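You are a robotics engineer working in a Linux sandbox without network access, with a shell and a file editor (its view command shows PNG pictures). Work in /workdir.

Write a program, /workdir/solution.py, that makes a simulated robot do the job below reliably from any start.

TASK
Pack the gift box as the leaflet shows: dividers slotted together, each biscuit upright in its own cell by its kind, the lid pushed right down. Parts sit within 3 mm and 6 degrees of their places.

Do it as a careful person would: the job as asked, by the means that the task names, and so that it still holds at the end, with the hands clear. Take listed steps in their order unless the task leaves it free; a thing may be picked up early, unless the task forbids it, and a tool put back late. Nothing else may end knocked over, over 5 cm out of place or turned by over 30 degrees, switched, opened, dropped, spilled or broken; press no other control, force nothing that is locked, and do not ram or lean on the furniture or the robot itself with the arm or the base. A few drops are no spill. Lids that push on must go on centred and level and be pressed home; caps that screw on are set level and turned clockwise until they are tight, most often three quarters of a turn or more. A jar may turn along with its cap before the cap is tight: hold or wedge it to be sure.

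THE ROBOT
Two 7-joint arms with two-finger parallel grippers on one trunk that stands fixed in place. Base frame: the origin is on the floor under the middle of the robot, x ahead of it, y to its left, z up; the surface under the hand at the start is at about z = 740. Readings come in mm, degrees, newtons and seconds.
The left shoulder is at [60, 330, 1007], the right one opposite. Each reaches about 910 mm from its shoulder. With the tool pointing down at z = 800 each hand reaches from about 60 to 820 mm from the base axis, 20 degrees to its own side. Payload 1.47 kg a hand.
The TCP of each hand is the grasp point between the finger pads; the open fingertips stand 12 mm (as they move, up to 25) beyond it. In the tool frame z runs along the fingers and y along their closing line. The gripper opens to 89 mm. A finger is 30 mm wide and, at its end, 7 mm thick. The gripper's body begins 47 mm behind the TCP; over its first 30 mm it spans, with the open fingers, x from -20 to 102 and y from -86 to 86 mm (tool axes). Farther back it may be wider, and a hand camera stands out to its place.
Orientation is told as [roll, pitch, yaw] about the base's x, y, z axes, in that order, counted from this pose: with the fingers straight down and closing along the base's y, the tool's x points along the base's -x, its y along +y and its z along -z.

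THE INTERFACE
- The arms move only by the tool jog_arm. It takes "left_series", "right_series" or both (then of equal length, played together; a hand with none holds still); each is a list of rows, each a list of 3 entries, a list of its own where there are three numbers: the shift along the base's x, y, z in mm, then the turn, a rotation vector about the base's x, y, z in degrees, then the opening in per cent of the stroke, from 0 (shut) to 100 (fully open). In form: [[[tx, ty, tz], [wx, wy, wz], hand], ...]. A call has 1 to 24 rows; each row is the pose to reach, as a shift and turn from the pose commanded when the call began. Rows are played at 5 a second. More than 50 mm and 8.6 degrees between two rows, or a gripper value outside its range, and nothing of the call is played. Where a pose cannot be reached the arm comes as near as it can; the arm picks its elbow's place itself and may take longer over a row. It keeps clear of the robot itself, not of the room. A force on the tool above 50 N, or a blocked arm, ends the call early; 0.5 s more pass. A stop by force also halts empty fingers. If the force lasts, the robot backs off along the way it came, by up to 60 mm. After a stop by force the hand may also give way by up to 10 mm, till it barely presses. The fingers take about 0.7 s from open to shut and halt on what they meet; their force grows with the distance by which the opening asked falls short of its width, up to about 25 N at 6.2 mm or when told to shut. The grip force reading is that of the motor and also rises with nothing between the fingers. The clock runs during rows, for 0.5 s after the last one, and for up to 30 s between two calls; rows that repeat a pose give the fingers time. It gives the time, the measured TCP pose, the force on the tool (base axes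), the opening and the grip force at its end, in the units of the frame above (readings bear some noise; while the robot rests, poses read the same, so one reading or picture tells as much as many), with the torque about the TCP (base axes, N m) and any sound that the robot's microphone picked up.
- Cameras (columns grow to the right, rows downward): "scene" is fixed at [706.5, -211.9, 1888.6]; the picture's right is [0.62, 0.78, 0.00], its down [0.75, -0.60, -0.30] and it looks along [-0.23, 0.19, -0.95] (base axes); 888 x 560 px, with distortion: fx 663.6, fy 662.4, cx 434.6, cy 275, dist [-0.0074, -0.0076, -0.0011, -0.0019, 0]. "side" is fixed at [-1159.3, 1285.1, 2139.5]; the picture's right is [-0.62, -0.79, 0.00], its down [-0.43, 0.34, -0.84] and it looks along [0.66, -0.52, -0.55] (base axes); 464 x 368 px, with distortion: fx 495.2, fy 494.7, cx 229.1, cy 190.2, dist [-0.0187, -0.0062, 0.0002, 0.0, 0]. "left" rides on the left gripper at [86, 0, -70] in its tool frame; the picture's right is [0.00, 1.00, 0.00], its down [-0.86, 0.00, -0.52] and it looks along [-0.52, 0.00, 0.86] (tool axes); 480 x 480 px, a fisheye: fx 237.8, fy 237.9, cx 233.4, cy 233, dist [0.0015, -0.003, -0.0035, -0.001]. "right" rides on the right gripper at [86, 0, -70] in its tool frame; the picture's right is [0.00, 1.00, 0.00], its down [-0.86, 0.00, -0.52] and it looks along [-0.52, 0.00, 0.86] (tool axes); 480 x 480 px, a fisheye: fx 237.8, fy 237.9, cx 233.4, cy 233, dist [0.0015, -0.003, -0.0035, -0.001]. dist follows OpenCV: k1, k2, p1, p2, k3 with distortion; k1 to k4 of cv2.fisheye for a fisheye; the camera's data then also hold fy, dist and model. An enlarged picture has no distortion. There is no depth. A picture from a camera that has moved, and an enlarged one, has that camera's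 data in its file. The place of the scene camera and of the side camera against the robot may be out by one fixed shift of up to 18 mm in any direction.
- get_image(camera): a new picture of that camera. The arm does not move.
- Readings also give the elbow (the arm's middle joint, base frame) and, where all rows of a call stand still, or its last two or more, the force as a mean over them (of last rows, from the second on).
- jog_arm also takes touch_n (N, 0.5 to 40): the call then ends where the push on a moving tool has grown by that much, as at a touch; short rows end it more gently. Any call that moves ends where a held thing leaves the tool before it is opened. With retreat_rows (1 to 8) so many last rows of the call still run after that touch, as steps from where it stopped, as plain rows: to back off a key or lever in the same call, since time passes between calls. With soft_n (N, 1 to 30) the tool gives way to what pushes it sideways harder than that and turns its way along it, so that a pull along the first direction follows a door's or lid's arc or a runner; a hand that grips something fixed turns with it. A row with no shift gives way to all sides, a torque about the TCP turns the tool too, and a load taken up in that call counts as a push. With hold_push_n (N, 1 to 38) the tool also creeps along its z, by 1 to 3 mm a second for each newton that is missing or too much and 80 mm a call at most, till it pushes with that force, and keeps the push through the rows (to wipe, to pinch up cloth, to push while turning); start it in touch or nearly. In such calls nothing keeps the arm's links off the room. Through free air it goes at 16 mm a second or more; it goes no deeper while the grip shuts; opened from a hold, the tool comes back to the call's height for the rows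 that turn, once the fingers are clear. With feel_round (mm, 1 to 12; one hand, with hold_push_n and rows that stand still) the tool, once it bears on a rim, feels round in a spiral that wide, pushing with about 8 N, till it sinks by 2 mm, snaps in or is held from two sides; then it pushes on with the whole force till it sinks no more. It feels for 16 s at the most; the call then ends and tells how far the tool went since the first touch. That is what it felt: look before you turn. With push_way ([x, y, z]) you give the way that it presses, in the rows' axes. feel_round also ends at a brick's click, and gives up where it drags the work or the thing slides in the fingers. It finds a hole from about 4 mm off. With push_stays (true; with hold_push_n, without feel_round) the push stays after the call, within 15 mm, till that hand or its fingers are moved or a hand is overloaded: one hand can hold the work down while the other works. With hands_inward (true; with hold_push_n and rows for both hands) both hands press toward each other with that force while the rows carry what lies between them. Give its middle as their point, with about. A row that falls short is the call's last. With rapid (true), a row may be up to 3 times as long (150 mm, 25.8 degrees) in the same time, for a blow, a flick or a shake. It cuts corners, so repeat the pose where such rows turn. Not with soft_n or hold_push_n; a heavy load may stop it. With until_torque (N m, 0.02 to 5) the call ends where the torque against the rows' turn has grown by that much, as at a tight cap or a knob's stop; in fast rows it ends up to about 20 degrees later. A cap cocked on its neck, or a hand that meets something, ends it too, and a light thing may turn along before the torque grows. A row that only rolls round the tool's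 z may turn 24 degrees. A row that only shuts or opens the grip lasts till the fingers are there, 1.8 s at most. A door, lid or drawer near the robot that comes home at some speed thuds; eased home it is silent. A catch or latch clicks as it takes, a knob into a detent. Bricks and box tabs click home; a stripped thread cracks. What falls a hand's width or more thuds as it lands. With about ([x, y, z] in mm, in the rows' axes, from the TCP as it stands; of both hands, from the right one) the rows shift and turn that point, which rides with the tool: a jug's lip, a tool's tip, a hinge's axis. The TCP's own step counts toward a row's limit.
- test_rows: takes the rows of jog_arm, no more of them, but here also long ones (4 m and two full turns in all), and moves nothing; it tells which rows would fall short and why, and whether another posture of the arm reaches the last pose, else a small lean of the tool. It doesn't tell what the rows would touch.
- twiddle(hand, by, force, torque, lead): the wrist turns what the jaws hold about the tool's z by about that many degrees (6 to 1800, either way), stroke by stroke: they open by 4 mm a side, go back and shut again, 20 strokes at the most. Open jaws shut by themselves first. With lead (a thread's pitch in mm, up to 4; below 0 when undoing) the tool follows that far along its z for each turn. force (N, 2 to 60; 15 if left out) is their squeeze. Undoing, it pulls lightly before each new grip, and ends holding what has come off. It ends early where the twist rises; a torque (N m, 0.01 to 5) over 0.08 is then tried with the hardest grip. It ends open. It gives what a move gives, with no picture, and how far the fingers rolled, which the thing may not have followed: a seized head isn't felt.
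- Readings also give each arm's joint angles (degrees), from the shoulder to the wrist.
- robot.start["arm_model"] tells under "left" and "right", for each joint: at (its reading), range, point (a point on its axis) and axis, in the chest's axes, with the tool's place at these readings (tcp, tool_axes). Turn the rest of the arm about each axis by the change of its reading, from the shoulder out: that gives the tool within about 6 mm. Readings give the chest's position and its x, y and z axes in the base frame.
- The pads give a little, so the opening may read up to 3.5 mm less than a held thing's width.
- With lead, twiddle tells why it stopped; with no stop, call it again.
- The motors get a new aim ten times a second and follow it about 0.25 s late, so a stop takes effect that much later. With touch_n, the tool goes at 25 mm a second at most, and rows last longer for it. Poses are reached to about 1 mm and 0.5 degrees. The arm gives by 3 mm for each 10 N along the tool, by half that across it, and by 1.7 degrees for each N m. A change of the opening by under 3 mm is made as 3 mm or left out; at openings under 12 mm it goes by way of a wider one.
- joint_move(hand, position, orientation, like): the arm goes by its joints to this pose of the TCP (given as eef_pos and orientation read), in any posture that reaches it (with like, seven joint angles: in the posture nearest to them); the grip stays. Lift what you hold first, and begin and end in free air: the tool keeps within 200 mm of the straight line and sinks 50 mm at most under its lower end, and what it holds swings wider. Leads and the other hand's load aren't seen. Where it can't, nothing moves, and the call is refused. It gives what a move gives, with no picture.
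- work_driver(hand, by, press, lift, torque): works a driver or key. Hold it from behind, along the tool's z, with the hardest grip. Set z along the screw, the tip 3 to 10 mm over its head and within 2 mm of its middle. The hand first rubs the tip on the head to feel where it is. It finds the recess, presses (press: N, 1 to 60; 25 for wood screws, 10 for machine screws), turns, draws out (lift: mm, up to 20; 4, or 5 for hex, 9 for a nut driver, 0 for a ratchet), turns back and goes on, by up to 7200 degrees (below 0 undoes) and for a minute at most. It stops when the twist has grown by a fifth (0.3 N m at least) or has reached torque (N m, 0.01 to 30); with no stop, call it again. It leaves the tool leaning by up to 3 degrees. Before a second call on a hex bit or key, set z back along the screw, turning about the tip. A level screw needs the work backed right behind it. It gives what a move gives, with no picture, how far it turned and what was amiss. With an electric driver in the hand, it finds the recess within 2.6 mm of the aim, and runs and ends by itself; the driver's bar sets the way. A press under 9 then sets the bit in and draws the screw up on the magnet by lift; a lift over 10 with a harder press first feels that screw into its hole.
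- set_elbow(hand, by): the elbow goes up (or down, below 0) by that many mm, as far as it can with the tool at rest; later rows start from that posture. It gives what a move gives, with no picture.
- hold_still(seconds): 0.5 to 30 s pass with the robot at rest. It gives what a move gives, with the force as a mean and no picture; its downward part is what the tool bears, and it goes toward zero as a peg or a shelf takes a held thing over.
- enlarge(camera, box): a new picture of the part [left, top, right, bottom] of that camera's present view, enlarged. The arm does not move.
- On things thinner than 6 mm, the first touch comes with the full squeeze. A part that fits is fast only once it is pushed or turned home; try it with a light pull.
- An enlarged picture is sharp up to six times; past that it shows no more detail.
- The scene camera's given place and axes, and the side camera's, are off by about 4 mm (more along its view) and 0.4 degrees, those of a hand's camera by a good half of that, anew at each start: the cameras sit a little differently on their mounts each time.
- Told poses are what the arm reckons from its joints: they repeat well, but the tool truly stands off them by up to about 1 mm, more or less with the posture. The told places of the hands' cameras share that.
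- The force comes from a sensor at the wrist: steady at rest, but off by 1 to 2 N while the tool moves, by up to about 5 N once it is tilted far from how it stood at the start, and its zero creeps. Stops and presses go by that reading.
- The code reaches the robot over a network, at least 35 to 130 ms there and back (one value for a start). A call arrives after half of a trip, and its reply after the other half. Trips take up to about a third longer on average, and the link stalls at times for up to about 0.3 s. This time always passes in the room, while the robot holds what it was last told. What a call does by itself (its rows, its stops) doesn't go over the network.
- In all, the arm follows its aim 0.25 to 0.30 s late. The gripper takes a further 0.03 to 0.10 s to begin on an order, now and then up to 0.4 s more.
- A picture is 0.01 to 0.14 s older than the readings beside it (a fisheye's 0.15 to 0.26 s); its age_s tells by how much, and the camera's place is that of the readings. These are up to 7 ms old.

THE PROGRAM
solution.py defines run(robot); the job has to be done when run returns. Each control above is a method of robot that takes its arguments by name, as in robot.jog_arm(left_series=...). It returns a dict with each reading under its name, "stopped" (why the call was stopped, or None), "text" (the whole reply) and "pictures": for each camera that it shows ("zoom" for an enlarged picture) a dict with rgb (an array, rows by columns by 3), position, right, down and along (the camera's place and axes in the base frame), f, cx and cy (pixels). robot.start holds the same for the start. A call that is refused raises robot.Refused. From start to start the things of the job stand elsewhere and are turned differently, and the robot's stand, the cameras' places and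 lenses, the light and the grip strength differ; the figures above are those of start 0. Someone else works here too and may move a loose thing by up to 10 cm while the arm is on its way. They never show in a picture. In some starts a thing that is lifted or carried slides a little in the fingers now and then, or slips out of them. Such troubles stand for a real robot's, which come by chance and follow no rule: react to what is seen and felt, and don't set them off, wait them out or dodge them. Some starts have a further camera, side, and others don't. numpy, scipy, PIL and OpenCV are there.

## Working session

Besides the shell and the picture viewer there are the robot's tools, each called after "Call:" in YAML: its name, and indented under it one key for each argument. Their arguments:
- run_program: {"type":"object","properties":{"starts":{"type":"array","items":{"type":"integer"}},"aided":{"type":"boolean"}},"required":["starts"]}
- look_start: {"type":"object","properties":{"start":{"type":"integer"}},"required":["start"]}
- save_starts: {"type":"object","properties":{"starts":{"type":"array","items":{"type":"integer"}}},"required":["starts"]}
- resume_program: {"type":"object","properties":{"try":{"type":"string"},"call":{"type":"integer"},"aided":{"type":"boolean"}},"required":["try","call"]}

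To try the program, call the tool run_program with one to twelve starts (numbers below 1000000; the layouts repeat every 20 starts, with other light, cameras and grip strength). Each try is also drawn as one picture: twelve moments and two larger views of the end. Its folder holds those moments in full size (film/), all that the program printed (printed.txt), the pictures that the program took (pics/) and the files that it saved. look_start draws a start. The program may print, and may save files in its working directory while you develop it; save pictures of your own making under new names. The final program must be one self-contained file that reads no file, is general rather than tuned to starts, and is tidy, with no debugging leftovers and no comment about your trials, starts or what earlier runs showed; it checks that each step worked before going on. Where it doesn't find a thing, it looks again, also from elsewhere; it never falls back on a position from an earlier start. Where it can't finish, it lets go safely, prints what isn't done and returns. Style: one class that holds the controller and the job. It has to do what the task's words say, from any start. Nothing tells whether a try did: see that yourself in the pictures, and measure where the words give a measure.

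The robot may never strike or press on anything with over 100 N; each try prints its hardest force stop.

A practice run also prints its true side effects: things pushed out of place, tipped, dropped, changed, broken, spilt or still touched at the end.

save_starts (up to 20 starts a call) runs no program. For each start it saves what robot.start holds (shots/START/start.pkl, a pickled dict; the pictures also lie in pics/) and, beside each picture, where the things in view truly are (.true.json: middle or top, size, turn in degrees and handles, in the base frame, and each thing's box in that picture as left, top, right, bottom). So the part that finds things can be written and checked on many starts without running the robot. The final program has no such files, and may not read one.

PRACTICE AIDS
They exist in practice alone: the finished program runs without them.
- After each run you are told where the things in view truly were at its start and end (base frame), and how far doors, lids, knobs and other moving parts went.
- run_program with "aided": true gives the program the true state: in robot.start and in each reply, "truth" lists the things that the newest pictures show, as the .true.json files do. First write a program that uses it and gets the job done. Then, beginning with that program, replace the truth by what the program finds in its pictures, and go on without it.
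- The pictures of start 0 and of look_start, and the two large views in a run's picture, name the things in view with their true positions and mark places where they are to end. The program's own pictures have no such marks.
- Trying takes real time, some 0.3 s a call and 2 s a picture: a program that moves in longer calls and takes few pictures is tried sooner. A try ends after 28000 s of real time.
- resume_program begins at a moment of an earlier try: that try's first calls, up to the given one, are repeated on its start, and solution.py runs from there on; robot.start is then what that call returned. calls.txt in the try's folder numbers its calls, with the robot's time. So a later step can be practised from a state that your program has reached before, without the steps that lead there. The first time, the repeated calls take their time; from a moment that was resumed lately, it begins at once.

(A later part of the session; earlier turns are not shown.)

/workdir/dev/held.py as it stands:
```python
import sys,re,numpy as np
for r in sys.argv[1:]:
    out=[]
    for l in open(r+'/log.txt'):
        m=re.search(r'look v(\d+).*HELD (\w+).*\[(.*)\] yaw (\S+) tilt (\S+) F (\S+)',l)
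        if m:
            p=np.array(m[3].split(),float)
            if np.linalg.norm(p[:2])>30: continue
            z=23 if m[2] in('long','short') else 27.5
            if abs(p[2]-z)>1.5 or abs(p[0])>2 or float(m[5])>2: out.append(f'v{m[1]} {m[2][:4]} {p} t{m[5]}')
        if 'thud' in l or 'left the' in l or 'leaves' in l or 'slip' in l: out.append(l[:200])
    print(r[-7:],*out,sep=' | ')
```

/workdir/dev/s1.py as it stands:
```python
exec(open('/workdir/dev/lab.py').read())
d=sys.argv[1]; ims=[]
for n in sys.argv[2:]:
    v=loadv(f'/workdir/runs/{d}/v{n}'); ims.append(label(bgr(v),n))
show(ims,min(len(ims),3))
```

Call:
run_program:
  starts: [75,77,62,70,60,61,63,65,67,68,71,73]
  aided: true

```text
start 75: the program ran to its end; ended at 800 s after 582 calls; force stops 0; side effects: none; picture: runs/022_start75/film.png
truly, at the start (base frame, mm): gift box middle [537.0, -21.0, 761.0], turned -110.0 degrees; long divider middle [290.0, -335.0, 762.0], turned -85.0 degrees; long divider middle [321.0, -332.0, 762.0], turned -85.0 degrees; short divider middle [352.0, -329.0, 762.0], turned -85.0 degrees; short divider middle [383.0, -327.0, 762.0], turned -85.0 degrees; short divider middle [414.0, -324.0, 762.0], turned -85.0 degrees; chocolate sandwich biscuit middle [304.0, 401.0, 766.0], turned -111.0 degrees; vanilla sandwich biscuit middle [319.0, 255.0, 766.0], turned -26.0 degrees; pistachio sandwich biscuit middle [298.0, 137.0, 761.0], turned -19.0 degrees; chocolate sandwich biscuit middle [413.0, 373.0, 766.0], turned 157.0 degrees; vanilla sandwich biscuit middle [410.0, 288.0, 766.0], turned -180.0 degrees; pistachio sandwich biscuit middle [381.0, 164.0, 766.0], turned -50.0 degrees; pistachio sandwich biscuit middle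 [467.0, 195.0, 766.0], turned -113.0 degrees; vanilla sandwich biscuit middle [486.0, 286.0, 766.0], turned -111.0 degrees; chocolate sandwich biscuit middle [488.0, 484.0, 756.0], turned -165.0 degrees; pistachio sandwich biscuit middle [588.0, 179.0, 766.0], turned 40.0 degrees
truly, at the end (base frame, mm): gift box middle [540.0, -21.0, 761.0], turned -110.0 degrees; long divider middle [564.0, -29.0, 756.0], turned -110.0 degrees; long divider middle [515.0, -12.0, 756.0], turned -110.0 degrees; short divider middle [522.0, -69.0, 756.0], turned -20.0 degrees; short divider middle [557.0, 28.0, 756.0], turned -20.0 degrees; short divider middle [540.0, -21.0, 756.0], turned -20.0 degrees; chocolate sandwich biscuit middle [466.0, -75.0, 760.0], turned -98.0 degrees; vanilla sandwich biscuit middle [577.0, -63.0, 760.0], turned 62.0 degrees; pistachio sandwich biscuit middle [531.0, -45.0, 760.0], turned -34.0 degrees; chocolate sandwich biscuit middle [518.0, 68.0, 760.0], turned 139.0 degrees; vanilla sandwich biscuit middle [512.0, -92.0, 760.0], turned 173.0 degrees; pistachio sandwich biscuit middle [595.0, -15.0, 760.0], turned 51.0 degrees; pistachio sandwich biscuit middle [483.0, -26.0, 760.0], turned -25.0 degrees; vanilla sandwich biscuit middle [565.0, 51.0, 760.0], turned -125.0 degrees; chocolate sandwich biscuit middle [561.0, -110.0, 760.0], turned 172.0 degrees; pistachio sandwich biscuit middle [547.0, 3.0, 760.0], turned 35.0 degrees

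start 77: the program ran to its end; ended at 136 s after 92 calls; force stops 0; side effects: none; picture: runs/022_start77/film.png
truly, at the start (base frame, mm): gift box middle [485.0, -59.0, 761.0], turned -168.0 degrees; long divider middle [297.0, -358.0, 762.0], turned -85.0 degrees; long divider middle [328.0, -356.0, 762.0], turned -85.0 degrees; short divider middle [359.0, -353.0, 762.0], turned -85.0 degrees; short divider middle [390.0, -351.0, 762.0], turned -85.0 degrees; short divider middle [421.0, -348.0, 762.0], turned -85.0 degrees; chocolate sandwich biscuit middle [351.0, 320.0, 766.0], turned 89.0 degrees; vanilla sandwich biscuit middle [349.0, 235.0, 766.0], turned 112.0 degrees; pistachio sandwich biscuit middle [352.0, 83.0, 762.0], turned -14.0 degrees; chocolate sandwich biscuit middle [401.0, 386.0, 762.0], turned -107.0 degrees; vanilla sandwich biscuit middle [425.0, 233.0, 766.0], turned -179.0 degrees; pistachio sandwich biscuit middle [424.0, 148.0, 766.0], turned -156.0 degrees; pistachio sandwich biscuit middle [504.0, 109.0, 766.0], turned 44.0 degrees; vanilla sandwich biscuit middle [498.0, 277.0, 766.0], turned 22.0 degrees; chocolate sandwich biscuit middle [511.0, 363.0, 766.0], turned 102.0 degrees; pistachio sandwich biscuit middle [579.0, 105.0, 766.0], turned -36.0 degrees
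truly, at the end (base frame, mm): gift box middle [486.0, -60.0, 761.0], turned -168.0 degrees; long divider middle [309.0, -357.0, 758.0], turned -85.0 degrees; long divider middle [481.0, -34.0, 756.0], turned -168.0 degrees; short divider middle [358.0, -353.0, 762.0], turned -85.0 degrees; short divider middle [389.0, -351.0, 762.0], turned -85.0 degrees; short divider middle [420.0, -348.0, 762.0], turned -85.0 degrees; chocolate sandwich biscuit middle [351.0, 320.0, 766.0], turned 89.0 degrees; vanilla sandwich biscuit middle [349.0, 235.0, 766.0], turned 112.0 degrees; pistachio sandwich biscuit middle [352.0, 83.0, 762.0], turned -14.0 degrees; chocolate sandwich biscuit middle [401.0, 386.0, 762.0], turned -107.0 degrees; vanilla sandwich biscuit middle [425.0, 233.0, 766.0], turned -179.0 degrees; pistachio sandwich biscuit middle [424.0, 148.0, 766.0], turned -156.0 degrees; pistachio sandwich biscuit middle [504.0, 109.0, 766.0], turned 44.0 degrees; vanilla sandwich biscuit middle [498.0, 277.0, 766.0], turned 22.0 degrees; chocolate sandwich biscuit middle [511.0, 363.0, 766.0], turned 102.0 degrees; pistachio sandwich biscuit middle [579.0, 105.0, 766.0], turned -36.0 degrees
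Not done: dividers, biscuits, lid (a divider does not go in).

start 62: the program ran to its end; ended at 684 s after 432 calls; force stops 0; side effects: none; picture: runs/022_start62/film.png
truly, at the start (base frame, mm): gift box middle [475.0, 91.0, 761.0], turned 177.0 degrees; long divider middle [299.0, -234.0, 762.0], turned -86.0 degrees; long divider middle [330.0, -232.0, 762.0], turned -86.0 degrees; short divider middle [361.0, -230.0, 762.0], turned -86.0 degrees; short divider middle [392.0, -228.0, 762.0], turned -86.0 degrees; short divider middle [423.0, -226.0, 762.0], turned -86.0 degrees; chocolate sandwich biscuit middle [285.0, 474.0, 762.0], turned -82.0 degrees; vanilla sandwich biscuit middle [350.0, 385.0, 766.0], turned 112.0 degrees; pistachio sandwich biscuit middle [323.0, 249.0, 766.0], turned -153.0 degrees; chocolate sandwich biscuit middle [408.0, 477.0, 766.0], turned -62.0 degrees; vanilla sandwich biscuit middle [426.0, 384.0, 766.0], turned -179.0 degrees; pistachio sandwich biscuit middle [427.0, 256.0, 766.0], turned 151.0 degrees; pistachio sandwich biscuit middle [501.0, 298.0, 766.0], turned -133.0 degrees; vanilla sandwich biscuit middle [502.0, 383.0, 766.0], turned -110.0 degrees; chocolate sandwich biscuit middle [503.0, 468.0, 766.0], turned -87.0 degrees; pistachio sandwich biscuit middle [609.0, 328.0, 766.0], turned -90.0 degrees
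truly, at the end (base frame, mm): gift box middle [468.0, 110.0, 761.0], turned 179.0 degrees; long divider middle [468.0, 136.0, 756.0], turned -1.0 degrees; long divider middle [466.0, 84.0, 756.0], turned -1.0 degrees; short divider middle [519.0, 109.0, 756.0], turned -92.0 degrees; short divider middle [416.0, 111.0, 756.0], turned -92.0 degrees; short divider middle [467.0, 110.0, 756.0], turned -93.0 degrees; chocolate sandwich biscuit middle [285.0, 474.0, 762.0], turned -82.0 degrees; vanilla sandwich biscuit middle [350.0, 385.0, 766.0], turned 112.0 degrees; pistachio sandwich biscuit middle [323.0, 249.0, 766.0], turned -153.0 degrees; chocolate sandwich biscuit middle [393.0, 164.0, 760.0], turned -78.0 degrees; vanilla sandwich biscuit middle [426.0, 384.0, 766.0], turned -179.0 degrees; pistachio sandwich biscuit middle [427.0, 256.0, 766.0], turned 151.0 degrees; pistachio sandwich biscuit middle [501.0, 298.0, 766.0], turned -133.0 degrees; vanilla sandwich biscuit middle [502.0, 383.0, 766.0], turned -110.0 degrees; chocolate sandwich biscuit middle [390.0, 61.0, 760.0], turned -131.0 degrees; pistachio sandwich biscuit middle [609.0, 328.0, 766.0], turned -90.0 degrees
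Not done: biscuits, lid (the left hand cannot get to [479. 169. 792.]).

start 70: the program ran to its end; ended at 572 s after 381 calls; force stops 0; side effects: none; picture: runs/022_start70/film.png
truly, at the start (base frame, mm): gift box middle [581.0, -1.0, 761.0], turned -91.0 degrees; long divider middle [400.0, -296.0, 762.0], turned -90.0 degrees; long divider middle [431.0, -296.0, 762.0], turned -90.0 degrees; short divider middle [462.0, -296.0, 762.0], turned -90.0 degrees; short divider middle [493.0, -296.0, 762.0], turned -90.0 degrees; short divider middle [524.0, -297.0, 762.0], turned -90.0 degrees; chocolate sandwich biscuit middle [451.0, 375.0, 766.0], turned 90.0 degrees; vanilla sandwich biscuit middle [451.0, 290.0, 766.0], turned 113.0 degrees; pistachio sandwich biscuit middle [429.0, 169.0, 766.0], turned -143.0 degrees; chocolate sandwich biscuit middle [537.0, 365.0, 766.0], turned 177.0 degrees; vanilla sandwich biscuit middle [530.0, 270.0, 766.0], turned -110.0 degrees; pistachio sandwich biscuit middle [525.0, 160.0, 766.0], turned 137.0 degrees; pistachio sandwich biscuit middle [597.0, 159.0, 766.0], turned 8.0 degrees; vanilla sandwich biscuit middle [603.0, 290.0, 766.0], turned -109.0 degrees; chocolate sandwich biscuit middle [597.0, 422.0, 766.0], turned 2.0 degrees; pistachio sandwich biscuit middle [705.0, 136.0, 761.0], turned 101.0 degrees
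truly, at the end (base frame, mm): gift box middle [550.0, -37.0, 761.0], turned -91.0 degrees; long divider middle [576.0, -36.0, 756.0], turned -91.0 degrees; long divider middle [524.0, -35.0, 756.0], turned -91.0 degrees; short divider middle [550.0, -36.0, 756.0], turned -1.0 degrees; short divider middle [551.0, 16.0, 756.0], turned -2.0 degrees; short divider middle [549.0, -88.0, 756.0], turned -1.0 degrees; chocolate sandwich biscuit middle [499.0, 41.0, 760.0], turned 88.0 degrees; vanilla sandwich biscuit middle [451.0, 290.0, 766.0], turned 113.0 degrees; pistachio sandwich biscuit middle [429.0, 169.0, 766.0], turned -143.0 degrees; chocolate sandwich biscuit middle [606.0, 42.0, 760.0], turned 169.0 degrees; vanilla sandwich biscuit middle [530.0, 270.0, 766.0], turned -110.0 degrees; pistachio sandwich biscuit middle [525.0, 160.0, 766.0], turned 137.0 degrees; pistachio sandwich biscuit middle [597.0, 159.0, 766.0], turned 8.0 degrees; vanilla sandwich biscuit middle [603.0, 290.0, 766.0], turned -109.0 degrees; chocolate sandwich biscuit middle [597.0, 422.0, 766.0], turned 4.0 degrees; pistachio sandwich biscuit middle [723.0, 124.0, 756.0], turned 104.0 degrees
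Not done: biscuits, lid (the left hand cannot get to [579.  15. 795.]).

start 60: the program ran to its end; ended at 439 s after 350 calls; force stops 0; side effects: none; picture: runs/022_start60/film.png
truly, at the start (base frame, mm): gift box middle [531.0, 58.0, 761.0], turned 41.0 degrees; long divider middle [297.0, -251.0, 762.0], turned -90.0 degrees; long divider middle [328.0, -252.0, 762.0], turned -90.0 degrees; short divider middle [359.0, -252.0, 762.0], turned -90.0 degrees; short divider middle [390.0, -252.0, 762.0], turned -90.0 degrees; short divider middle [421.0, -252.0, 762.0], turned -90.0 degrees; chocolate sandwich biscuit middle [336.0, 472.0, 766.0], turned -41.0 degrees; vanilla sandwich biscuit middle [351.0, 364.0, 766.0], turned 112.0 degrees; pistachio sandwich biscuit middle [349.0, 279.0, 766.0], turned 135.0 degrees; chocolate sandwich biscuit middle [429.0, 447.0, 766.0], turned 158.0 degrees; vanilla sandwich biscuit middle [427.0, 362.0, 766.0], turned -179.0 degrees; pistachio sandwich biscuit middle [424.0, 245.0, 766.0], turned 53.0 degrees; pistachio sandwich biscuit middle [515.0, 246.0, 766.0], turned 170.0 degrees; vanilla sandwich biscuit middle [503.0, 360.0, 766.0], turned -110.0 degrees; chocolate sandwich biscuit middle [505.0, 445.0, 766.0], turned -87.0 degrees; pistachio sandwich biscuit middle [593.0, 270.0, 766.0], turned -37.0 degrees
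truly, at the end (base frame, mm): gift box middle [530.0, 57.0, 761.0], turned 41.0 degrees; long divider middle [547.0, 37.0, 756.0], turned -139.0 degrees; long divider middle [512.0, 76.0, 756.0], turned -139.0 degrees; short divider middle [490.0, 22.0, 756.0], turned -49.0 degrees; short divider middle [568.0, 91.0, 756.0], turned -48.0 degrees; short divider middle [529.0, 56.0, 756.0], turned -47.0 degrees; chocolate sandwich biscuit middle [508.0, -32.0, 760.0], turned -111.0 degrees; vanilla sandwich biscuit middle [511.0, 106.0, 763.0], turned 144.0 degrees; pistachio sandwich biscuit middle [349.0, 279.0, 766.0], turned 135.0 degrees; chocolate sandwich biscuit middle [625.0, 65.0, 760.0], turned 96.0 degrees; vanilla sandwich biscuit middle [472.0, 10.0, 764.0], turned -139.0 degrees; pistachio sandwich biscuit middle [611.0, 90.0, 789.0], turned 86.0 degrees; pistachio sandwich biscuit middle [515.0, 246.0, 766.0], turned 170.0 degrees; vanilla sandwich biscuit middle [589.0, 105.0, 764.0], turned -106.0 degrees; chocolate sandwich biscuit middle [556.0, 146.0, 760.0], turned -132.0 degrees; pistachio sandwich biscuit middle [593.0, 270.0, 766.0], turned -37.0 degrees

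start 61: the program ran to its end; ended at 374 s after 278 calls; force stops 0; side effects: none; picture: runs/022_start61/film.png
truly, at the start (base frame, mm): gift box middle [475.0, 105.0, 761.0], turned -92.0 degrees; long divider middle [238.0, -217.0, 762.0], turned -88.0 degrees; long divider middle [268.0, -216.0, 762.0], turned -88.0 degrees; short divider middle [299.0, -215.0, 762.0], turned -88.0 degrees; short divider middle [330.0, -214.0, 762.0], turned -88.0 degrees; short divider middle [361.0, -213.0, 762.0], turned -88.0 degrees; chocolate sandwich biscuit middle [254.0, 506.0, 766.0], turned -38.0 degrees; vanilla sandwich biscuit middle [254.0, 404.0, 766.0], turned 59.0 degrees; pistachio sandwich biscuit middle [288.0, 300.0, 766.0], turned 138.0 degrees; chocolate sandwich biscuit middle [354.0, 508.0, 766.0], turned 61.0 degrees; vanilla sandwich biscuit middle [327.0, 377.0, 766.0], turned 125.0 degrees; pistachio sandwich biscuit middle [364.0, 302.0, 766.0], turned -153.0 degrees; pistachio sandwich biscuit middle [440.0, 305.0, 766.0], turned -130.0 degrees; vanilla sandwich biscuit middle [437.0, 390.0, 766.0], turned -107.0 degrees; chocolate sandwich biscuit middle [456.0, 496.0, 766.0], turned -67.0 degrees; pistachio sandwich biscuit middle [537.0, 283.0, 766.0], turned 117.0 degrees
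truly, at the end (base frame, mm): gift box middle [475.0, 105.0, 761.0], turned -92.0 degrees; long divider middle [501.0, 105.0, 756.0], turned -92.0 degrees; long divider middle [449.0, 105.0, 756.0], turned -92.0 degrees; short divider middle [473.0, 53.0, 756.0], turned -2.0 degrees; short divider middle [477.0, 157.0, 756.0], turned -1.0 degrees; short divider middle [475.0, 106.0, 756.0], turned 0.0 degrees; chocolate sandwich biscuit middle [524.0, 28.0, 760.0], turned -104.0 degrees; vanilla sandwich biscuit middle [254.0, 404.0, 766.0], turned 59.0 degrees; pistachio sandwich biscuit middle [288.0, 300.0, 766.0], turned 138.0 degrees; chocolate sandwich biscuit middle [420.0, 32.0, 760.0], turned 28.0 degrees; vanilla sandwich biscuit middle [480.0, 184.0, 764.0], turned 110.0 degrees; pistachio sandwich biscuit middle [364.0, 302.0, 766.0], turned -153.0 degrees; pistachio sandwich biscuit middle [440.0, 305.0, 766.0], turned -130.0 degrees; vanilla sandwich biscuit middle [425.0, 125.0, 764.0], turned 122.0 degrees; chocolate sandwich biscuit middle [531.0, 181.0, 760.0], turned -89.0 degrees; pistachio sandwich biscuit middle [537.0, 283.0, 766.0], turned 117.0 degrees
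Traceback (most recent call last):
  File "solution.py", line 1310, in run
    hand, b = p.find_biscuit(kind); b = p.measure_biscuit(hand, b); held = b and p.take_biscuit(hand, b)
                                        ~~~~~~~~~~~~~~~~~^^^^^^^^^
  File "solution.py", line 1205, in g
    r = f(*a, **k)
  File "solution.py", line 1049, in measure_biscuit
    views = [self.look_from(hand, over @ twist(*aside)) for aside in ((0, 90, -10), (0, -90, -10), (0, 0, 0))]
             ~~~~~~~~~~~~~~^^^^^^^^^^^^^^^^^^^^^^^^^^^^
  File "solution.py", line 801, in look_from
    self.travel(hand, goal)
    ~~~~~~~~~~~^^^^^^^^^^^^
  File "solution.py", line 701, in travel
    raise RuntimeError(f'the {hand} hand cannot get to {goal[:3, 3].round()}')
RuntimeError: the left hand cannot get to [173. 385. 856.]

start 63: the program ran to its end; ended at 298 s after 203 calls; force stops 0; side effects: none; picture: runs/022_start63/film.png
truly, at the start (base frame, mm): gift box middle [484.0, -52.0, 761.0], turned -3.0 degrees; long divider middle [252.0, -340.0, 762.0], turned -91.0 degrees; long divider middle [283.0, -341.0, 762.0], turned -91.0 degrees; short divider middle [314.0, -341.0, 762.0], turned -91.0 degrees; short divider middle [345.0, -342.0, 762.0], turned -91.0 degrees; short divider middle [376.0, -342.0, 762.0], turned -91.0 degrees; chocolate sandwich biscuit middle [286.0, 309.0, 766.0], turned 88.0 degrees; vanilla sandwich biscuit middle [261.0, 248.0, 766.0], turned -81.0 degrees; pistachio sandwich biscuit middle [256.0, 94.0, 766.0], turned -38.0 degrees; chocolate sandwich biscuit middle [381.0, 307.0, 766.0], turned 149.0 degrees; vanilla sandwich biscuit middle [361.0, 237.0, 766.0], turned 177.0 degrees; pistachio sandwich biscuit middle [356.0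, 136.0, 766.0], turned -157.0 degrees; pistachio sandwich biscuit middle [432.0, 133.0, 766.0], turned -134.0 degrees; vanilla sandwich biscuit middle [435.0, 218.0, 766.0], turned -111.0 degrees; chocolate sandwich biscuit middle [486.0, 350.0, 766.0], turned 73.0 degrees; pistachio sandwich biscuit middle [525.0, 121.0, 766.0], turned -132.0 degrees
truly, at the end (base frame, mm): gift box middle [485.0, -53.0, 761.0], turned -3.0 degrees; long divider middle [487.0, -27.0, 756.0], turned -3.0 degrees; long divider middle [484.0, -79.0, 756.0], turned -3.0 degrees; short divider middle [537.0, -55.0, 756.0], turned -93.0 degrees; short divider middle [434.0, -50.0, 756.0], turned -94.0 degrees; short divider middle [486.0, -53.0, 756.0], turned -93.0 degrees; chocolate sandwich biscuit middle [286.0, 309.0, 766.0], turned 88.0 degrees; vanilla sandwich biscuit middle [261.0, 248.0, 766.0], turned -81.0 degrees; pistachio sandwich biscuit middle [256.0, 94.0, 766.0], turned -38.0 degrees; chocolate sandwich biscuit middle [561.0, -109.0, 760.0], turned 70.0 degrees; vanilla sandwich biscuit middle [361.0, 237.0, 766.0], turned 177.0 degrees; pistachio sandwich biscuit middle [356.0, 136.0, 766.0], turned -157.0 degrees; pistachio sandwich biscuit middle [432.0, 133.0, 766.0], turned -134.0 degrees; vanilla sandwich biscuit middle [435.0, 218.0, 766.0], turned -111.0 degrees; chocolate sandwich biscuit middle [407.0, -102.0, 760.0], turned -15.0 degrees; pistachio sandwich biscuit middle [525.0, 121.0, 766.0], turned -132.0 degrees
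Traceback (most recent call last):
  File "solution.py", line 1310, in run
    hand, b = p.find_biscuit(kind); b = p.measure_biscuit(hand, b); held = b and p.take_biscuit(hand, b)
                                        ~~~~~~~~~~~~~~~~~^^^^^^^^^
  File "solution.py", line 1205, in g
    r = f(*a, **k)
  File "solution.py", line 1049, in measure_biscuit
    views = [self.look_from(hand, over @ twist(*aside)) for aside in ((0, 90, -10), (0, -90, -10), (0, 0, 0))]
             ~~~~~~~~~~~~~~^^^^^^^^^^^^^^^^^^^^^^^^^^^^
  File "solution.py", line 801, in look_from
    self.travel(hand, goal)
    ~~~~~~~~~~~^^^^^^^^^^^^
  File "solution.py", line 701, in travel
    raise RuntimeError(f'the {hand} hand cannot get to {goal[:3, 3].round()}')
RuntimeError: the left hand cannot get to [191. 324. 828.]

start 65: the program ran to its end; ended at 24 s after 18 calls; force stops 0; side effects: none; picture: runs/022_start65/film.png
truly, at the start (base frame, mm): gift box middle [512.0, 45.0, 761.0], turned -81.0 degrees; long divider middle [289.0, -265.0, 762.0], turned -86.0 degrees; long divider middle [320.0, -263.0, 762.0], turned -86.0 degrees; short divider middle [351.0, -261.0, 762.0], turned -86.0 degrees; short divider middle [382.0, -259.0, 762.0], turned -86.0 degrees; short divider middle [413.0, -257.0, 762.0], turned -86.0 degrees; chocolate sandwich biscuit middle [356.0, 442.0, 766.0], turned -129.0 degrees; vanilla sandwich biscuit middle [332.0, 372.0, 766.0], turned -113.0 degrees; pistachio sandwich biscuit middle [338.0, 254.0, 766.0], turned -15.0 degrees; chocolate sandwich biscuit middle [427.0, 425.0, 766.0], turned 159.0 degrees; vanilla sandwich biscuit middle [427.0, 340.0, 766.0], turned -178.0 degrees; pistachio sandwich biscuit middle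 [427.0, 255.0, 766.0], turned -155.0 degrees; pistachio sandwich biscuit middle [503.0, 255.0, 766.0], turned -132.0 degrees; vanilla sandwich biscuit middle [503.0, 340.0, 766.0], turned -109.0 degrees; chocolate sandwich biscuit middle [535.0, 455.0, 766.0], turned 13.0 degrees; pistachio sandwich biscuit middle [570.0, 204.0, 766.0], turned 1.0 degrees
truly, at the end (base frame, mm): gift box middle [512.0, 45.0, 761.0], turned -81.0 degrees; long divider middle [289.0, -265.0, 762.0], turned -86.0 degrees; long divider middle [320.0, -263.0, 762.0], turned -86.0 degrees; short divider middle [351.0, -261.0, 762.0], turned -86.0 degrees; short divider middle [382.0, -259.0, 762.0], turned -86.0 degrees; short divider middle [413.0, -257.0, 762.0], turned -86.0 degrees; chocolate sandwich biscuit middle [356.0, 442.0, 766.0], turned -129.0 degrees; vanilla sandwich biscuit middle [332.0, 372.0, 766.0], turned -113.0 degrees; pistachio sandwich biscuit middle [338.0, 254.0, 766.0], turned -15.0 degrees; chocolate sandwich biscuit middle [427.0, 425.0, 766.0], turned 159.0 degrees; vanilla sandwich biscuit middle [427.0, 340.0, 766.0], turned -178.0 degrees; pistachio sandwich biscuit middle [427.0, 255.0, 766.0], turned -155.0 degrees; pistachio sandwich biscuit middle [503.0, 255.0, 766.0], turned -132.0 degrees; vanilla sandwich biscuit middle [503.0, 340.0, 766.0], turned -109.0 degrees; chocolate sandwich biscuit middle [535.0, 455.0, 766.0], turned 13.0 degrees; pistachio sandwich biscuit middle [570.0, 204.0, 766.0], turned 1.0 degrees
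Traceback (most recent call last):
  File "solution.py", line 1284, in run
    p.get_ready()
    ~~~~~~~~~~~^^
  File "solution.py", line 1205, in g
    r = f(*a, **k)
  File "solution.py", line 829, in get_ready
    self.find_box('right', views[-1])
    ~~~~~~~~~~~~~^^^^^^^^^^^^^^^^^^^^
  File "solution.py", line 1205, in g
    r = f(*a, **k)
  File "solution.py", line 847, in find_box
    raise RuntimeError('the box is not to be seen')
RuntimeError: the box is not to be seen

start 67: the program ran to its end; ended at 168 s after 126 calls; force stops 0; side effects: none; picture: runs/022_start67/film.png
truly, at the start (base frame, mm): gift box middle [506.0, 16.0, 761.0], turned -157.0 degrees; long divider middle [307.0, -261.0, 762.0], turned -91.0 degrees; long divider middle [338.0, -261.0, 762.0], turned -91.0 degrees; short divider middle [369.0, -261.0, 762.0], turned -91.0 degrees; short divider middle [400.0, -262.0, 762.0], turned -91.0 degrees; short divider middle [431.0, -262.0, 762.0], turned -91.0 degrees; chocolate sandwich biscuit middle [303.0, 386.0, 766.0], turned -114.0 degrees; vanilla sandwich biscuit middle [347.0, 301.0, 766.0], turned 32.0 degrees; pistachio sandwich biscuit middle [351.0, 205.0, 766.0], turned 136.0 degrees; chocolate sandwich biscuit middle [437.0, 406.0, 766.0], turned -126.0 degrees; vanilla sandwich biscuit middle [427.0, 290.0, 766.0], turned -178.0 degrees; pistachio sandwich biscuit middle [427.0, 205.0, 766.0], turned -155.0 degrees; pistachio sandwich biscuit middle [503.0, 205.0, 766.0], turned -132.0 degrees; vanilla sandwich biscuit middle [503.0, 290.0, 766.0], turned -109.0 degrees; chocolate sandwich biscuit middle [503.0, 375.0, 766.0], turned -86.0 degrees; pistachio sandwich biscuit middle [609.0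, 191.0, 766.0], turned -56.0 degrees
truly, at the end (base frame, mm): gift box middle [506.0, 16.0, 761.0], turned -157.0 degrees; long divider middle [308.0, -261.0, 762.0], turned -91.0 degrees; long divider middle [363.0, -144.0, 754.0], turned -115.0 degrees; short divider middle [359.0, -261.0, 763.0], turned -91.0 degrees; short divider middle [422.0, -215.0, 759.0], turned -82.0 degrees; short divider middle [492.0, -89.0, 782.0], turned -76.0 degrees; chocolate sandwich biscuit middle [303.0, 386.0, 766.0], turned -114.0 degrees; vanilla sandwich biscuit middle [347.0, 301.0, 766.0], turned 32.0 degrees; pistachio sandwich biscuit middle [351.0, 205.0, 766.0], turned 136.0 degrees; chocolate sandwich biscuit middle [437.0, 406.0, 766.0], turned -126.0 degrees; vanilla sandwich biscuit middle [427.0, 290.0, 766.0], turned -178.0 degrees; pistachio sandwich biscuit middle [427.0, 205.0, 766.0], turned -155.0 degrees; pistachio sandwich biscuit middle [503.0, 205.0, 766.0], turned -132.0 degrees; vanilla sandwich biscuit middle [503.0, 290.0, 766.0], turned -109.0 degrees; chocolate sandwich biscuit middle [503.0, 375.0, 766.0], turned -86.0 degrees; pistachio sandwich biscuit middle [609.0, 191.0, 766.0], turned -56.0 degrees

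start 68: the program ran to its end; ended at 82 s after 55 calls; force stops 0; side effects: none; picture: runs/022_start68/film.png
truly, at the start (base frame, mm): gift box middle [430.0, 90.0, 761.0], turned -91.0 degrees; long divider middle [245.0, -223.0, 762.0], turned -92.0 degrees; long divider middle [276.0, -224.0, 762.0], turned -92.0 degrees; short divider middle [307.0, -225.0, 762.0], turned -92.0 degrees; short divider middle [338.0, -226.0, 762.0], turned -92.0 degrees; short divider middle [369.0, -228.0, 762.0], turned -92.0 degrees; chocolate sandwich biscuit middle [291.0, 512.0, 766.0], turned 67.0 degrees; vanilla sandwich biscuit middle [300.0, 404.0, 766.0], turned -25.0 degrees; pistachio sandwich biscuit middle [279.0, 272.0, 766.0], turned 162.0 degrees; chocolate sandwich biscuit middle [373.0, 507.0, 766.0], turned 82.0 degrees; vanilla sandwich biscuit middle [377.0, 390.0, 766.0], turned -178.0 degrees; pistachio sandwich biscuit middle [378.0, 254.0, 766.0], turned 64.0 degrees; pistachio sandwich biscuit middle [446.0, 289.0, 766.0], turned 1.0 degrees; vanilla sandwich biscuit middle [453.0, 390.0, 766.0], turned -109.0 degrees; chocolate sandwich biscuit middle [467.0, 508.0, 766.0], turned -149.0 degrees; pistachio sandwich biscuit middle [529.0, 305.0, 766.0], turned -63.0 degrees
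truly, at the end (base frame, mm): gift box middle [430.0, 90.0, 761.0], turned -91.0 degrees; long divider middle [246.0, -223.0, 762.0], turned -92.0 degrees; long divider middle [265.0, -224.0, 758.0], turned -92.0 degrees; short divider middle [308.0, -225.0, 762.0], turned -92.0 degrees; short divider middle [339.0, -227.0, 762.0], turned -92.0 degrees; short divider middle [370.0, -228.0, 762.0], turned -92.0 degrees; chocolate sandwich biscuit middle [291.0, 512.0, 766.0], turned 67.0 degrees; vanilla sandwich biscuit middle [300.0, 404.0, 766.0], turned -25.0 degrees; pistachio sandwich biscuit middle [279.0, 272.0, 766.0], turned 162.0 degrees; chocolate sandwich biscuit middle [373.0, 507.0, 766.0], turned 82.0 degrees; vanilla sandwich biscuit middle [377.0, 390.0, 766.0], turned -178.0 degrees; pistachio sandwich biscuit middle [378.0, 254.0, 766.0], turned 64.0 degrees; pistachio sandwich biscuit middle [446.0, 289.0, 766.0], turned 1.0 degrees; vanilla sandwich biscuit middle [453.0, 390.0, 766.0], turned -109.0 degrees; chocolate sandwich biscuit middle [467.0, 508.0, 766.0], turned -149.0 degrees; pistachio sandwich biscuit middle [529.0, 305.0, 766.0], turned -63.0 degrees
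Traceback (most recent call last):
  File "solution.py", line 1305, in run
    _round(p, 'right', m[1]['centre'], 'divider %d' % length)
    ~~~~~~^^^^^^^^^^^^^^^^^^^^^^^^^^^^^^^^^^^^^^^^^^^^^^^^^^^
  File "solution.py", line 1270, in _round
    v = p.look_from(hand, downward(c[0], c[1], c[2] + z, yaw) @ twist(-70 + dy, dx)); ns.append(v.n)
  File "solution.py", line 801, in look_from
    self.travel(hand, goal)
    ~~~~~~~~~~~^^^^^^^^^^^^
  File "solution.py", line 701, in travel
    raise RuntimeError(f'the {hand} hand cannot get to {goal[:3, 3].round()}')
RuntimeError: the right hand cannot get to [ 175. -294.  868.]

start 71: the program ran to its end; ended at 165 s after 122 calls; force stops 0; side effects: none; picture: runs/022_start71/film.png
truly, at the start (base frame, mm): gift box middle [535.0, 14.0, 761.0], turned -95.0 degrees; long divider middle [286.0, -272.0, 762.0], turned -93.0 degrees; long divider middle [317.0, -273.0, 762.0], turned -93.0 degrees; short divider middle [348.0, -275.0, 762.0], turned -93.0 degrees; short divider middle [379.0, -277.0, 762.0], turned -93.0 degrees; short divider middle [410.0, -278.0, 762.0], turned -93.0 degrees; chocolate sandwich biscuit middle [310.0, 393.0, 766.0], turned -76.0 degrees; vanilla sandwich biscuit middle [351.0, 290.0, 766.0], turned 113.0 degrees; pistachio sandwich biscuit middle [326.0, 192.0, 766.0], turned 134.0 degrees; chocolate sandwich biscuit middle [437.0, 369.0, 766.0], turned -83.0 degrees; vanilla sandwich biscuit middle [427.0, 290.0, 766.0], turned -178.0 degrees; pistachio sandwich biscuit middle [427.0, 205.0, 766.0], turned -155.0 degrees; pistachio sandwich biscuit middle [503.0, 205.0, 766.0], turned -132.0 degrees; vanilla sandwich biscuit middle [503.0, 290.0, 766.0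], turned -109.0 degrees; chocolate sandwich biscuit middle [503.0, 375.0, 766.0], turned -86.0 degrees; pistachio sandwich biscuit middle [596.0, 169.0, 766.0], turned 3.0 degrees
truly, at the end (base frame, mm): gift box middle [534.0, 13.0, 761.0], turned -95.0 degrees; long divider middle [560.0, 11.0, 756.0], turned -95.0 degrees; long divider middle [508.0, 15.0, 756.0], turned -94.0 degrees; short divider middle [349.0, -275.0, 762.0], turned -93.0 degrees; short divider middle [368.0, -276.0, 761.0], turned -93.0 degrees; short divider middle [523.0, -9.0, 774.0], turned -15.0 degrees; chocolate sandwich biscuit middle [310.0, 393.0, 766.0], turned -76.0 degrees; vanilla sandwich biscuit middle [351.0, 290.0, 766.0], turned 113.0 degrees; pistachio sandwich biscuit middle [326.0, 192.0, 766.0], turned 134.0 degrees; chocolate sandwich biscuit middle [437.0, 369.0, 766.0], turned -83.0 degrees; vanilla sandwich biscuit middle [427.0, 290.0, 766.0], turned -178.0 degrees; pistachio sandwich biscuit middle [427.0, 205.0, 766.0], turned -155.0 degrees; pistachio sandwich biscuit middle [503.0, 205.0, 766.0], turned -132.0 degrees; vanilla sandwich biscuit middle [503.0, 290.0, 766.0], turned -109.0 degrees; chocolate sandwich biscuit middle [503.0, 375.0, 766.0], turned -86.0 degrees; pistachio sandwich biscuit middle [596.0, 169.0, 766.0], turned 3.0 degrees

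start 73: the program ran to its end; ended at 88 s after 54 calls; force stops 0; side effects: none; picture: runs/022_start73/film.png
truly, at the start (base frame, mm): gift box middle [423.0, 53.0, 761.0], turned 168.0 degrees; long divider middle [255.0, -260.0, 762.0], turned -91.0 degrees; long divider middle [286.0, -261.0, 762.0], turned -91.0 degrees; short divider middle [317.0, -261.0, 762.0], turned -91.0 degrees; short divider middle [348.0, -262.0, 762.0], turned -91.0 degrees; short divider middle [379.0, -263.0, 762.0], turned -91.0 degrees; chocolate sandwich biscuit middle [288.0, 407.0, 766.0], turned 89.0 degrees; vanilla sandwich biscuit middle [287.0, 322.0, 766.0], turned 112.0 degrees; pistachio sandwich biscuit middle [263.0, 230.0, 766.0], turned -109.0 degrees; chocolate sandwich biscuit middle [367.0, 427.0, 766.0], turned -129.0 degrees; vanilla sandwich biscuit middle [372.0, 359.0, 766.0], turned 15.0 degrees; pistachio sandwich biscuit middle [362.0, 236.0, 766.0], turned -156.0 degrees; pistachio sandwich biscuit middle [443.0, 224.0, 766.0], turned -49.0 degrees; vanilla sandwich biscuit middle [439.0, 320.0, 766.0], turned -110.0 degrees; chocolate sandwich biscuit middle [440.0, 405.0, 766.0], turned -87.0 degrees; pistachio sandwich biscuit middle [549.0, 213.0, 766.0], turned 90.0 degrees
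truly, at the end (base frame, mm): gift box middle [424.0, 53.0, 761.0], turned 168.0 degrees; long divider middle [227.0, -259.0, 741.0], turned -91.0 degrees; long divider middle [419.0, 28.0, 756.0], turned -12.0 degrees; short divider middle [316.0, -261.0, 762.0], turned -91.0 degrees; short divider middle [347.0, -262.0, 762.0], turned -91.0 degrees; short divider middle [378.0, -263.0, 762.0], turned -91.0 degrees; chocolate sandwich biscuit middle [288.0, 407.0, 766.0], turned 89.0 degrees; vanilla sandwich biscuit middle [287.0, 322.0, 766.0], turned 112.0 degrees; pistachio sandwich biscuit middle [263.0, 230.0, 766.0], turned -109.0 degrees; chocolate sandwich biscuit middle [367.0, 427.0, 766.0], turned -129.0 degrees; vanilla sandwich biscuit middle [372.0, 359.0, 766.0], turned 15.0 degrees; pistachio sandwich biscuit middle [362.0, 236.0, 766.0], turned -156.0 degrees; pistachio sandwich biscuit middle [443.0, 224.0, 766.0], turned -49.0 degrees; vanilla sandwich biscuit middle [439.0, 320.0, 766.0], turned -110.0 degrees; chocolate sandwich biscuit middle [440.0, 405.0, 766.0], turned -87.0 degrees; pistachio sandwich biscuit middle [549.0, 213.0, 766.0], turned 90.0 degrees
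Traceback (most recent call last):
  File "solution.py", line 1289, in run
    p.insert_divider('right', length, p.fetch_divider('right', length), level(x, y, 4, turn))
    ~~~~~~~~~~~~~~~~^^^^^^^^^^^^^^^^^^^^^^^^^^^^^^^^^^^^^^^^^^^^^^^^^^^^^^^^^^^^^^^^^^^^^^^^^
  File "solution.py", line 1205, in g
    r = f(*a, **k)
  File "solution.py", line 921, in insert_divider
    goal = self.either_way(hand, self.box @ slot, inverse(held))
                                                  ~~~~~~~^^^^^^
  File "solution.py", line 66, in inverse
    return pose(-frame[:3, :3].T @ frame[:3, 3], frame[:3, :3].T)
                 ~~~~~^^^^^^^^
TypeError: 'NoneType' object is not subscriptable
```

```bash
cd /workdir; grep -H "left the tool" runs/022_*/log.txt | cut -c1-140; python3 dev/held.py runs/022_start{75,77,62,70,60,61,63,73} | cut -c1-600; cat runs/022_start65/log.txt | cut -c1-160 | head -30; python3 dev/s1.py 022_start65 1 2 3
```

```text
runs/022_start62/log.txt: 632.8   call 401 left [566.5, 105.1, 823.9] [-24.9, 33.8, 11.5] F [-0.2, -0.2, 0.7] M [0.13, 0.04, -0.09] w 57.6 s
runs/022_start70/log.txt: 266.8   call 188 left [596.4, 422.5, 842.1] [-0.3, -0.2, 80.7] F [0.1, 0.3, 0.1] M [-0.03, 0.02, -0.01] w 37.6 sto
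runs/022_start73/log.txt:  86.7   call 54 right [254.5, -259.0, 842.0] [0.0, -0.3, -91.8] F [0.0, -0.2, 0.2] M [0.04, -0.01, 0.0] w 0.0 stop
runs/022_start77/log.txt:  90.2   call 55 right [296.3, -358.6, 842.5] [0.1, -0.4, -85.2] F [-0.3, -0.5, 0.0] M [0.07, -0.04, 0.0] w 0.0 sto
start75 | v13 long [-0.  -0.8 17.7] t0 | v17 long [ 0.3 -0.6 17.6] t0 | v21 shor [ 0.8 -0.1 17. ] t0 | v25 shor [ 1.7 -0.4 17.1] t0 | v29 shor [ 1.4 -0.6 17.5] t1 | v36 choc [-0.8 -0.2 21.9] t0 | v50 choc [ 1.8  0.  21. ] t0 | v76 choc [ 0.5 -0.6 22. ] t0 | v82 vani [-1.   0.1 21.9] t0 | v88 vani [-0.9 -0.6 21.3] t1 | v100 vani [-1.7  0.3 21.7] t0 | v106 pist [-0.7  0.1 21.9] t0 | v112 pist [-2.1 -0.  20.8] t0 | v123 pist [-1.8  0.3 22.2] t0 | v132 pist [-0.2  0.5 22.4] t8 | v147 gift [-1.9 -0.9 97. ] t0
start77 | v13 long [-1.2 -0.2 18.1] t1 |   90.2   call 55 right [296.3, -358.6, 842.5] [0.1, -0.4, -85.2] F [-0.3, -0.5, 0.0] M [0.07, -0.04, 0.0] w 0.0 stopped in row 4 (right hand): the held thing left the tool; the commanded pose is now t
start62 | v13 long [-1.4 -0.1 17.5] t1 | v17 long [-0.7 -0.3 15.6] t1 | v21 shor [-1.6 -0.3 16.1] t0 | v25 shor [-0.4 -0.1 16.2] t0 | v29 shor [-0.1 -0.  17.2] t0 | v35 choc [-0.9 -0.6 20.5] t0 | v41 choc [-1.2  0.1 21.2] t1 |  632.8   call 401 left [566.5, 105.1, 823.9] [-24.9, 33.8, 11.5] F [-0.2, -0.2, 0.7] M [0.13, 0.04, -0.09] w 57.6 stopped in row 3 (left hand): the held thing left the tool; the commanded pose is now 
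start70 | v14 long [ 0.7  0.8 16.2] t0 | v18 long [ 0.4  0.4 20.7] t0 | v22 shor [-1.   0.4 15.9] t1 | v26 shor [-0.8 -0.2 16.1] t1 | v30 shor [ 0.7 -0.2 16.4] t0 | v31 shor [-0.1  0.2 16.5] t1 | v37 choc [ 0.  -0.2 20.7] t0 | v43 choc [ 0.5 -0.2 20.4] t0 |  266.8   call 188 left [596.4, 422.5, 842.1] [-0.3, -0.2, 80.7] F [0.1, 0.3, 0.1] M [-0.03, 0.02, -0.01] w 37.6 stopped in row 4 (left hand): the held thing left the tool; the commanded pose is now th
start60 | v13 long [-0.7 -1.4 16.3] t1 | v17 long [-0.4 -1.4 16.6] t0 | v21 shor [ 0.   1.1 17.7] t1 | v25 shor [ 1.7  1.  15.7] t0 | v29 shor [ 0.4  1.2 18.6] t0 | v35 choc [-0.7  0.8 23.9] t0 | v41 choc [-1.   0.3 20.6] t0 | v53 choc [-1.4  0.6 20.6] t0 | v59 vani [-1.4  0.  21.2] t0 | v69 vani [-1.9  0.7 20.6] t0 | v79 vani [-1.6  0.9 21.3] t0 | v89 choc [-1.5 20.3 76.4] t0 | v99 pist [-1.2  0.3 21.5] t1
start61 | v13 long [-0.6  0.3 17.2] t0 | v17 long [-0.9  0.5 16.8] t0 | v21 shor [-0.3  0.2 15.8] t0 | v25 shor [ 0.  -0.3 15.9] t0 | v29 shor [-1.3  0.1 17. ] t0 | v41 choc [-0.9 -0.5 22. ] t0 | v47 choc [-0.9 -0.9 22.7] t0 | v53 choc [ 0.5 -0.7 21.5] t1 | v59 vani [ 0.7  0.2 20.8] t0 | v69 vani [ 0.4 -1.1 22.2] t0
start63 | v13 long [-0.5  0.2 16.7] t0 | v17 long [-1.  -0.4 16.4] t0 | v21 shor [-1.  -0.1 16.7] t0 | v25 shor [-0.8  0.1 17.7] t0 | v29 shor [-0.9 -0.7 16.8] t1 | v36 choc [-2.4  0.5 21.7] t0 | v48 choc [-2.5 -0.1 22.2] t0
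start73 | v13 long [-1.   0.4 16.9] t0 |   86.7   call 54 right [254.5, -259.0, 842.0] [0.0, -0.3, -91.8] F [0.0, -0.2, 0.2] M [0.04, -0.01, 0.0] w 0.0 stopped in row 4 (right hand): the held thing left the tool; the commanded pose is now th
   0.0 LAYOUT 5
   0.0 > get_ready
   0.0 > lift_elbow right T(400.0 -350.0 1020.0|-90.0 t0.0)
   2.1 < lift_elbow = True
   2.1 > lift_elbow left T(400.0 350.0 1020.0|90.0 t0.0)
   4.1 < lift_elbow = True
   5.7   look v1 call 4 left T(500.6 315.6 1059.8|89.9 t0.4) w 88.9 J3 2
   9.8 > lift_elbow right T(500.0 -46.0 1060.0|-90.0 t0.0)
  11.0 < lift_elbow = True
  11.0   look v2 call 8 right T(500.1 -46.0 1060.5|-90.0 t0.4) w 88.9 J3 5
  11.0 > find_box right v2
  11.0   fit_shape [v2] S212 T(530.5 -246.0 740.0|93.0 t0.0) = T(529.9 -244.8 754.1|93.4 t0.0)
  11.0   fit_shape [v2] S212 T(512.5 45.0 740.0|99.0 t0.0) = T(512.5 45.5 747.7|99.1 t0.0)
  11.0   fit_shape [v2] S212 T(530.5 -243.0 740.0|99.0 t0.0) = T(529.9 -244.8 754.0|93.4 t0.0)
  11.0   fit_shape [v2] S212 T(530.5 -243.0 740.0|87.0 t0.0) = T(529.9 -244.8 754.0|93.4 t0.0)
  11.0   fit_shape [v2] S212 T(512.5 45.0 740.0|105.0 t0.0) = T(512.5 45.5 747.7|99.1 t0.0)
  11.0   seek_frame v2 = None
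  12.9   look v3 call 10 right T(479.8 -46.1 1059.1|-90.0 t0.4) w 88.9 J3 6
  12.9   fit_shape [v3] S212 T(530.5 -245.4 740.0|93.0 t0.0) = T(528.7 -244.8 754.1|93.4 t0.0)
  12.9   fit_shape [v3] S212 T(512.5 45.6 740.0|99.0 t0.0) = T(512.3 45.5 747.6|99.1 t0.0)
  12.9   fit_shape [v3] S212 T(530.5 -242.4 740.0|99.0 t0.0) = T(528.7 -244.8 754.1|93.4 t0.0)
  12.9   fit_shape [v3] S212 T(530.5 -242.4 740.0|87.0 t0.0) = T(528.7 -244.8 754.0|93.4 t0.0)
  12.9   fit_shape [v3] S212 T(512.5 45.6 740.0|105.0 t0.0) = T(512.3 45.5 747.6|99.1 t0.0)
  12.9   seek_frame v3 = None
  15.7   look v4 call 12 right T(480.3 -255.9 1059.9|-90.0 t0.1) w 88.9 J3 -6
  15.7   fit_shape [v4] S212 T(534.1 -251.6 740.0|93.0 t0.0) = T(529.6 -245.6 751.8|93.4 t0.0)
  15.7   fit_shape [v4] S212 T(534.1 -248.6 740.0|99.0 t0.0) = T(529.6 -245.6 751.8|93.4 t0.0)
  15.7   fit_shape [v4] S212 T(531.1 -248.6 740.0|87.0 t0.0) = T(529.6 -245.6 751.8|93.4 t0.0)
  15.7   fit_shape [v4] S212 T(513.1 45.4 740.0|99.0 t0.0) = T(513.3 44.7 748.1|99.2 t0.0)
  15.7   fit_shape [v4] S212 T(537.1 -248.6 740.0|105.0 t0.0) = T(529.6 -245.6 751.8|93.5 t0.0)
```

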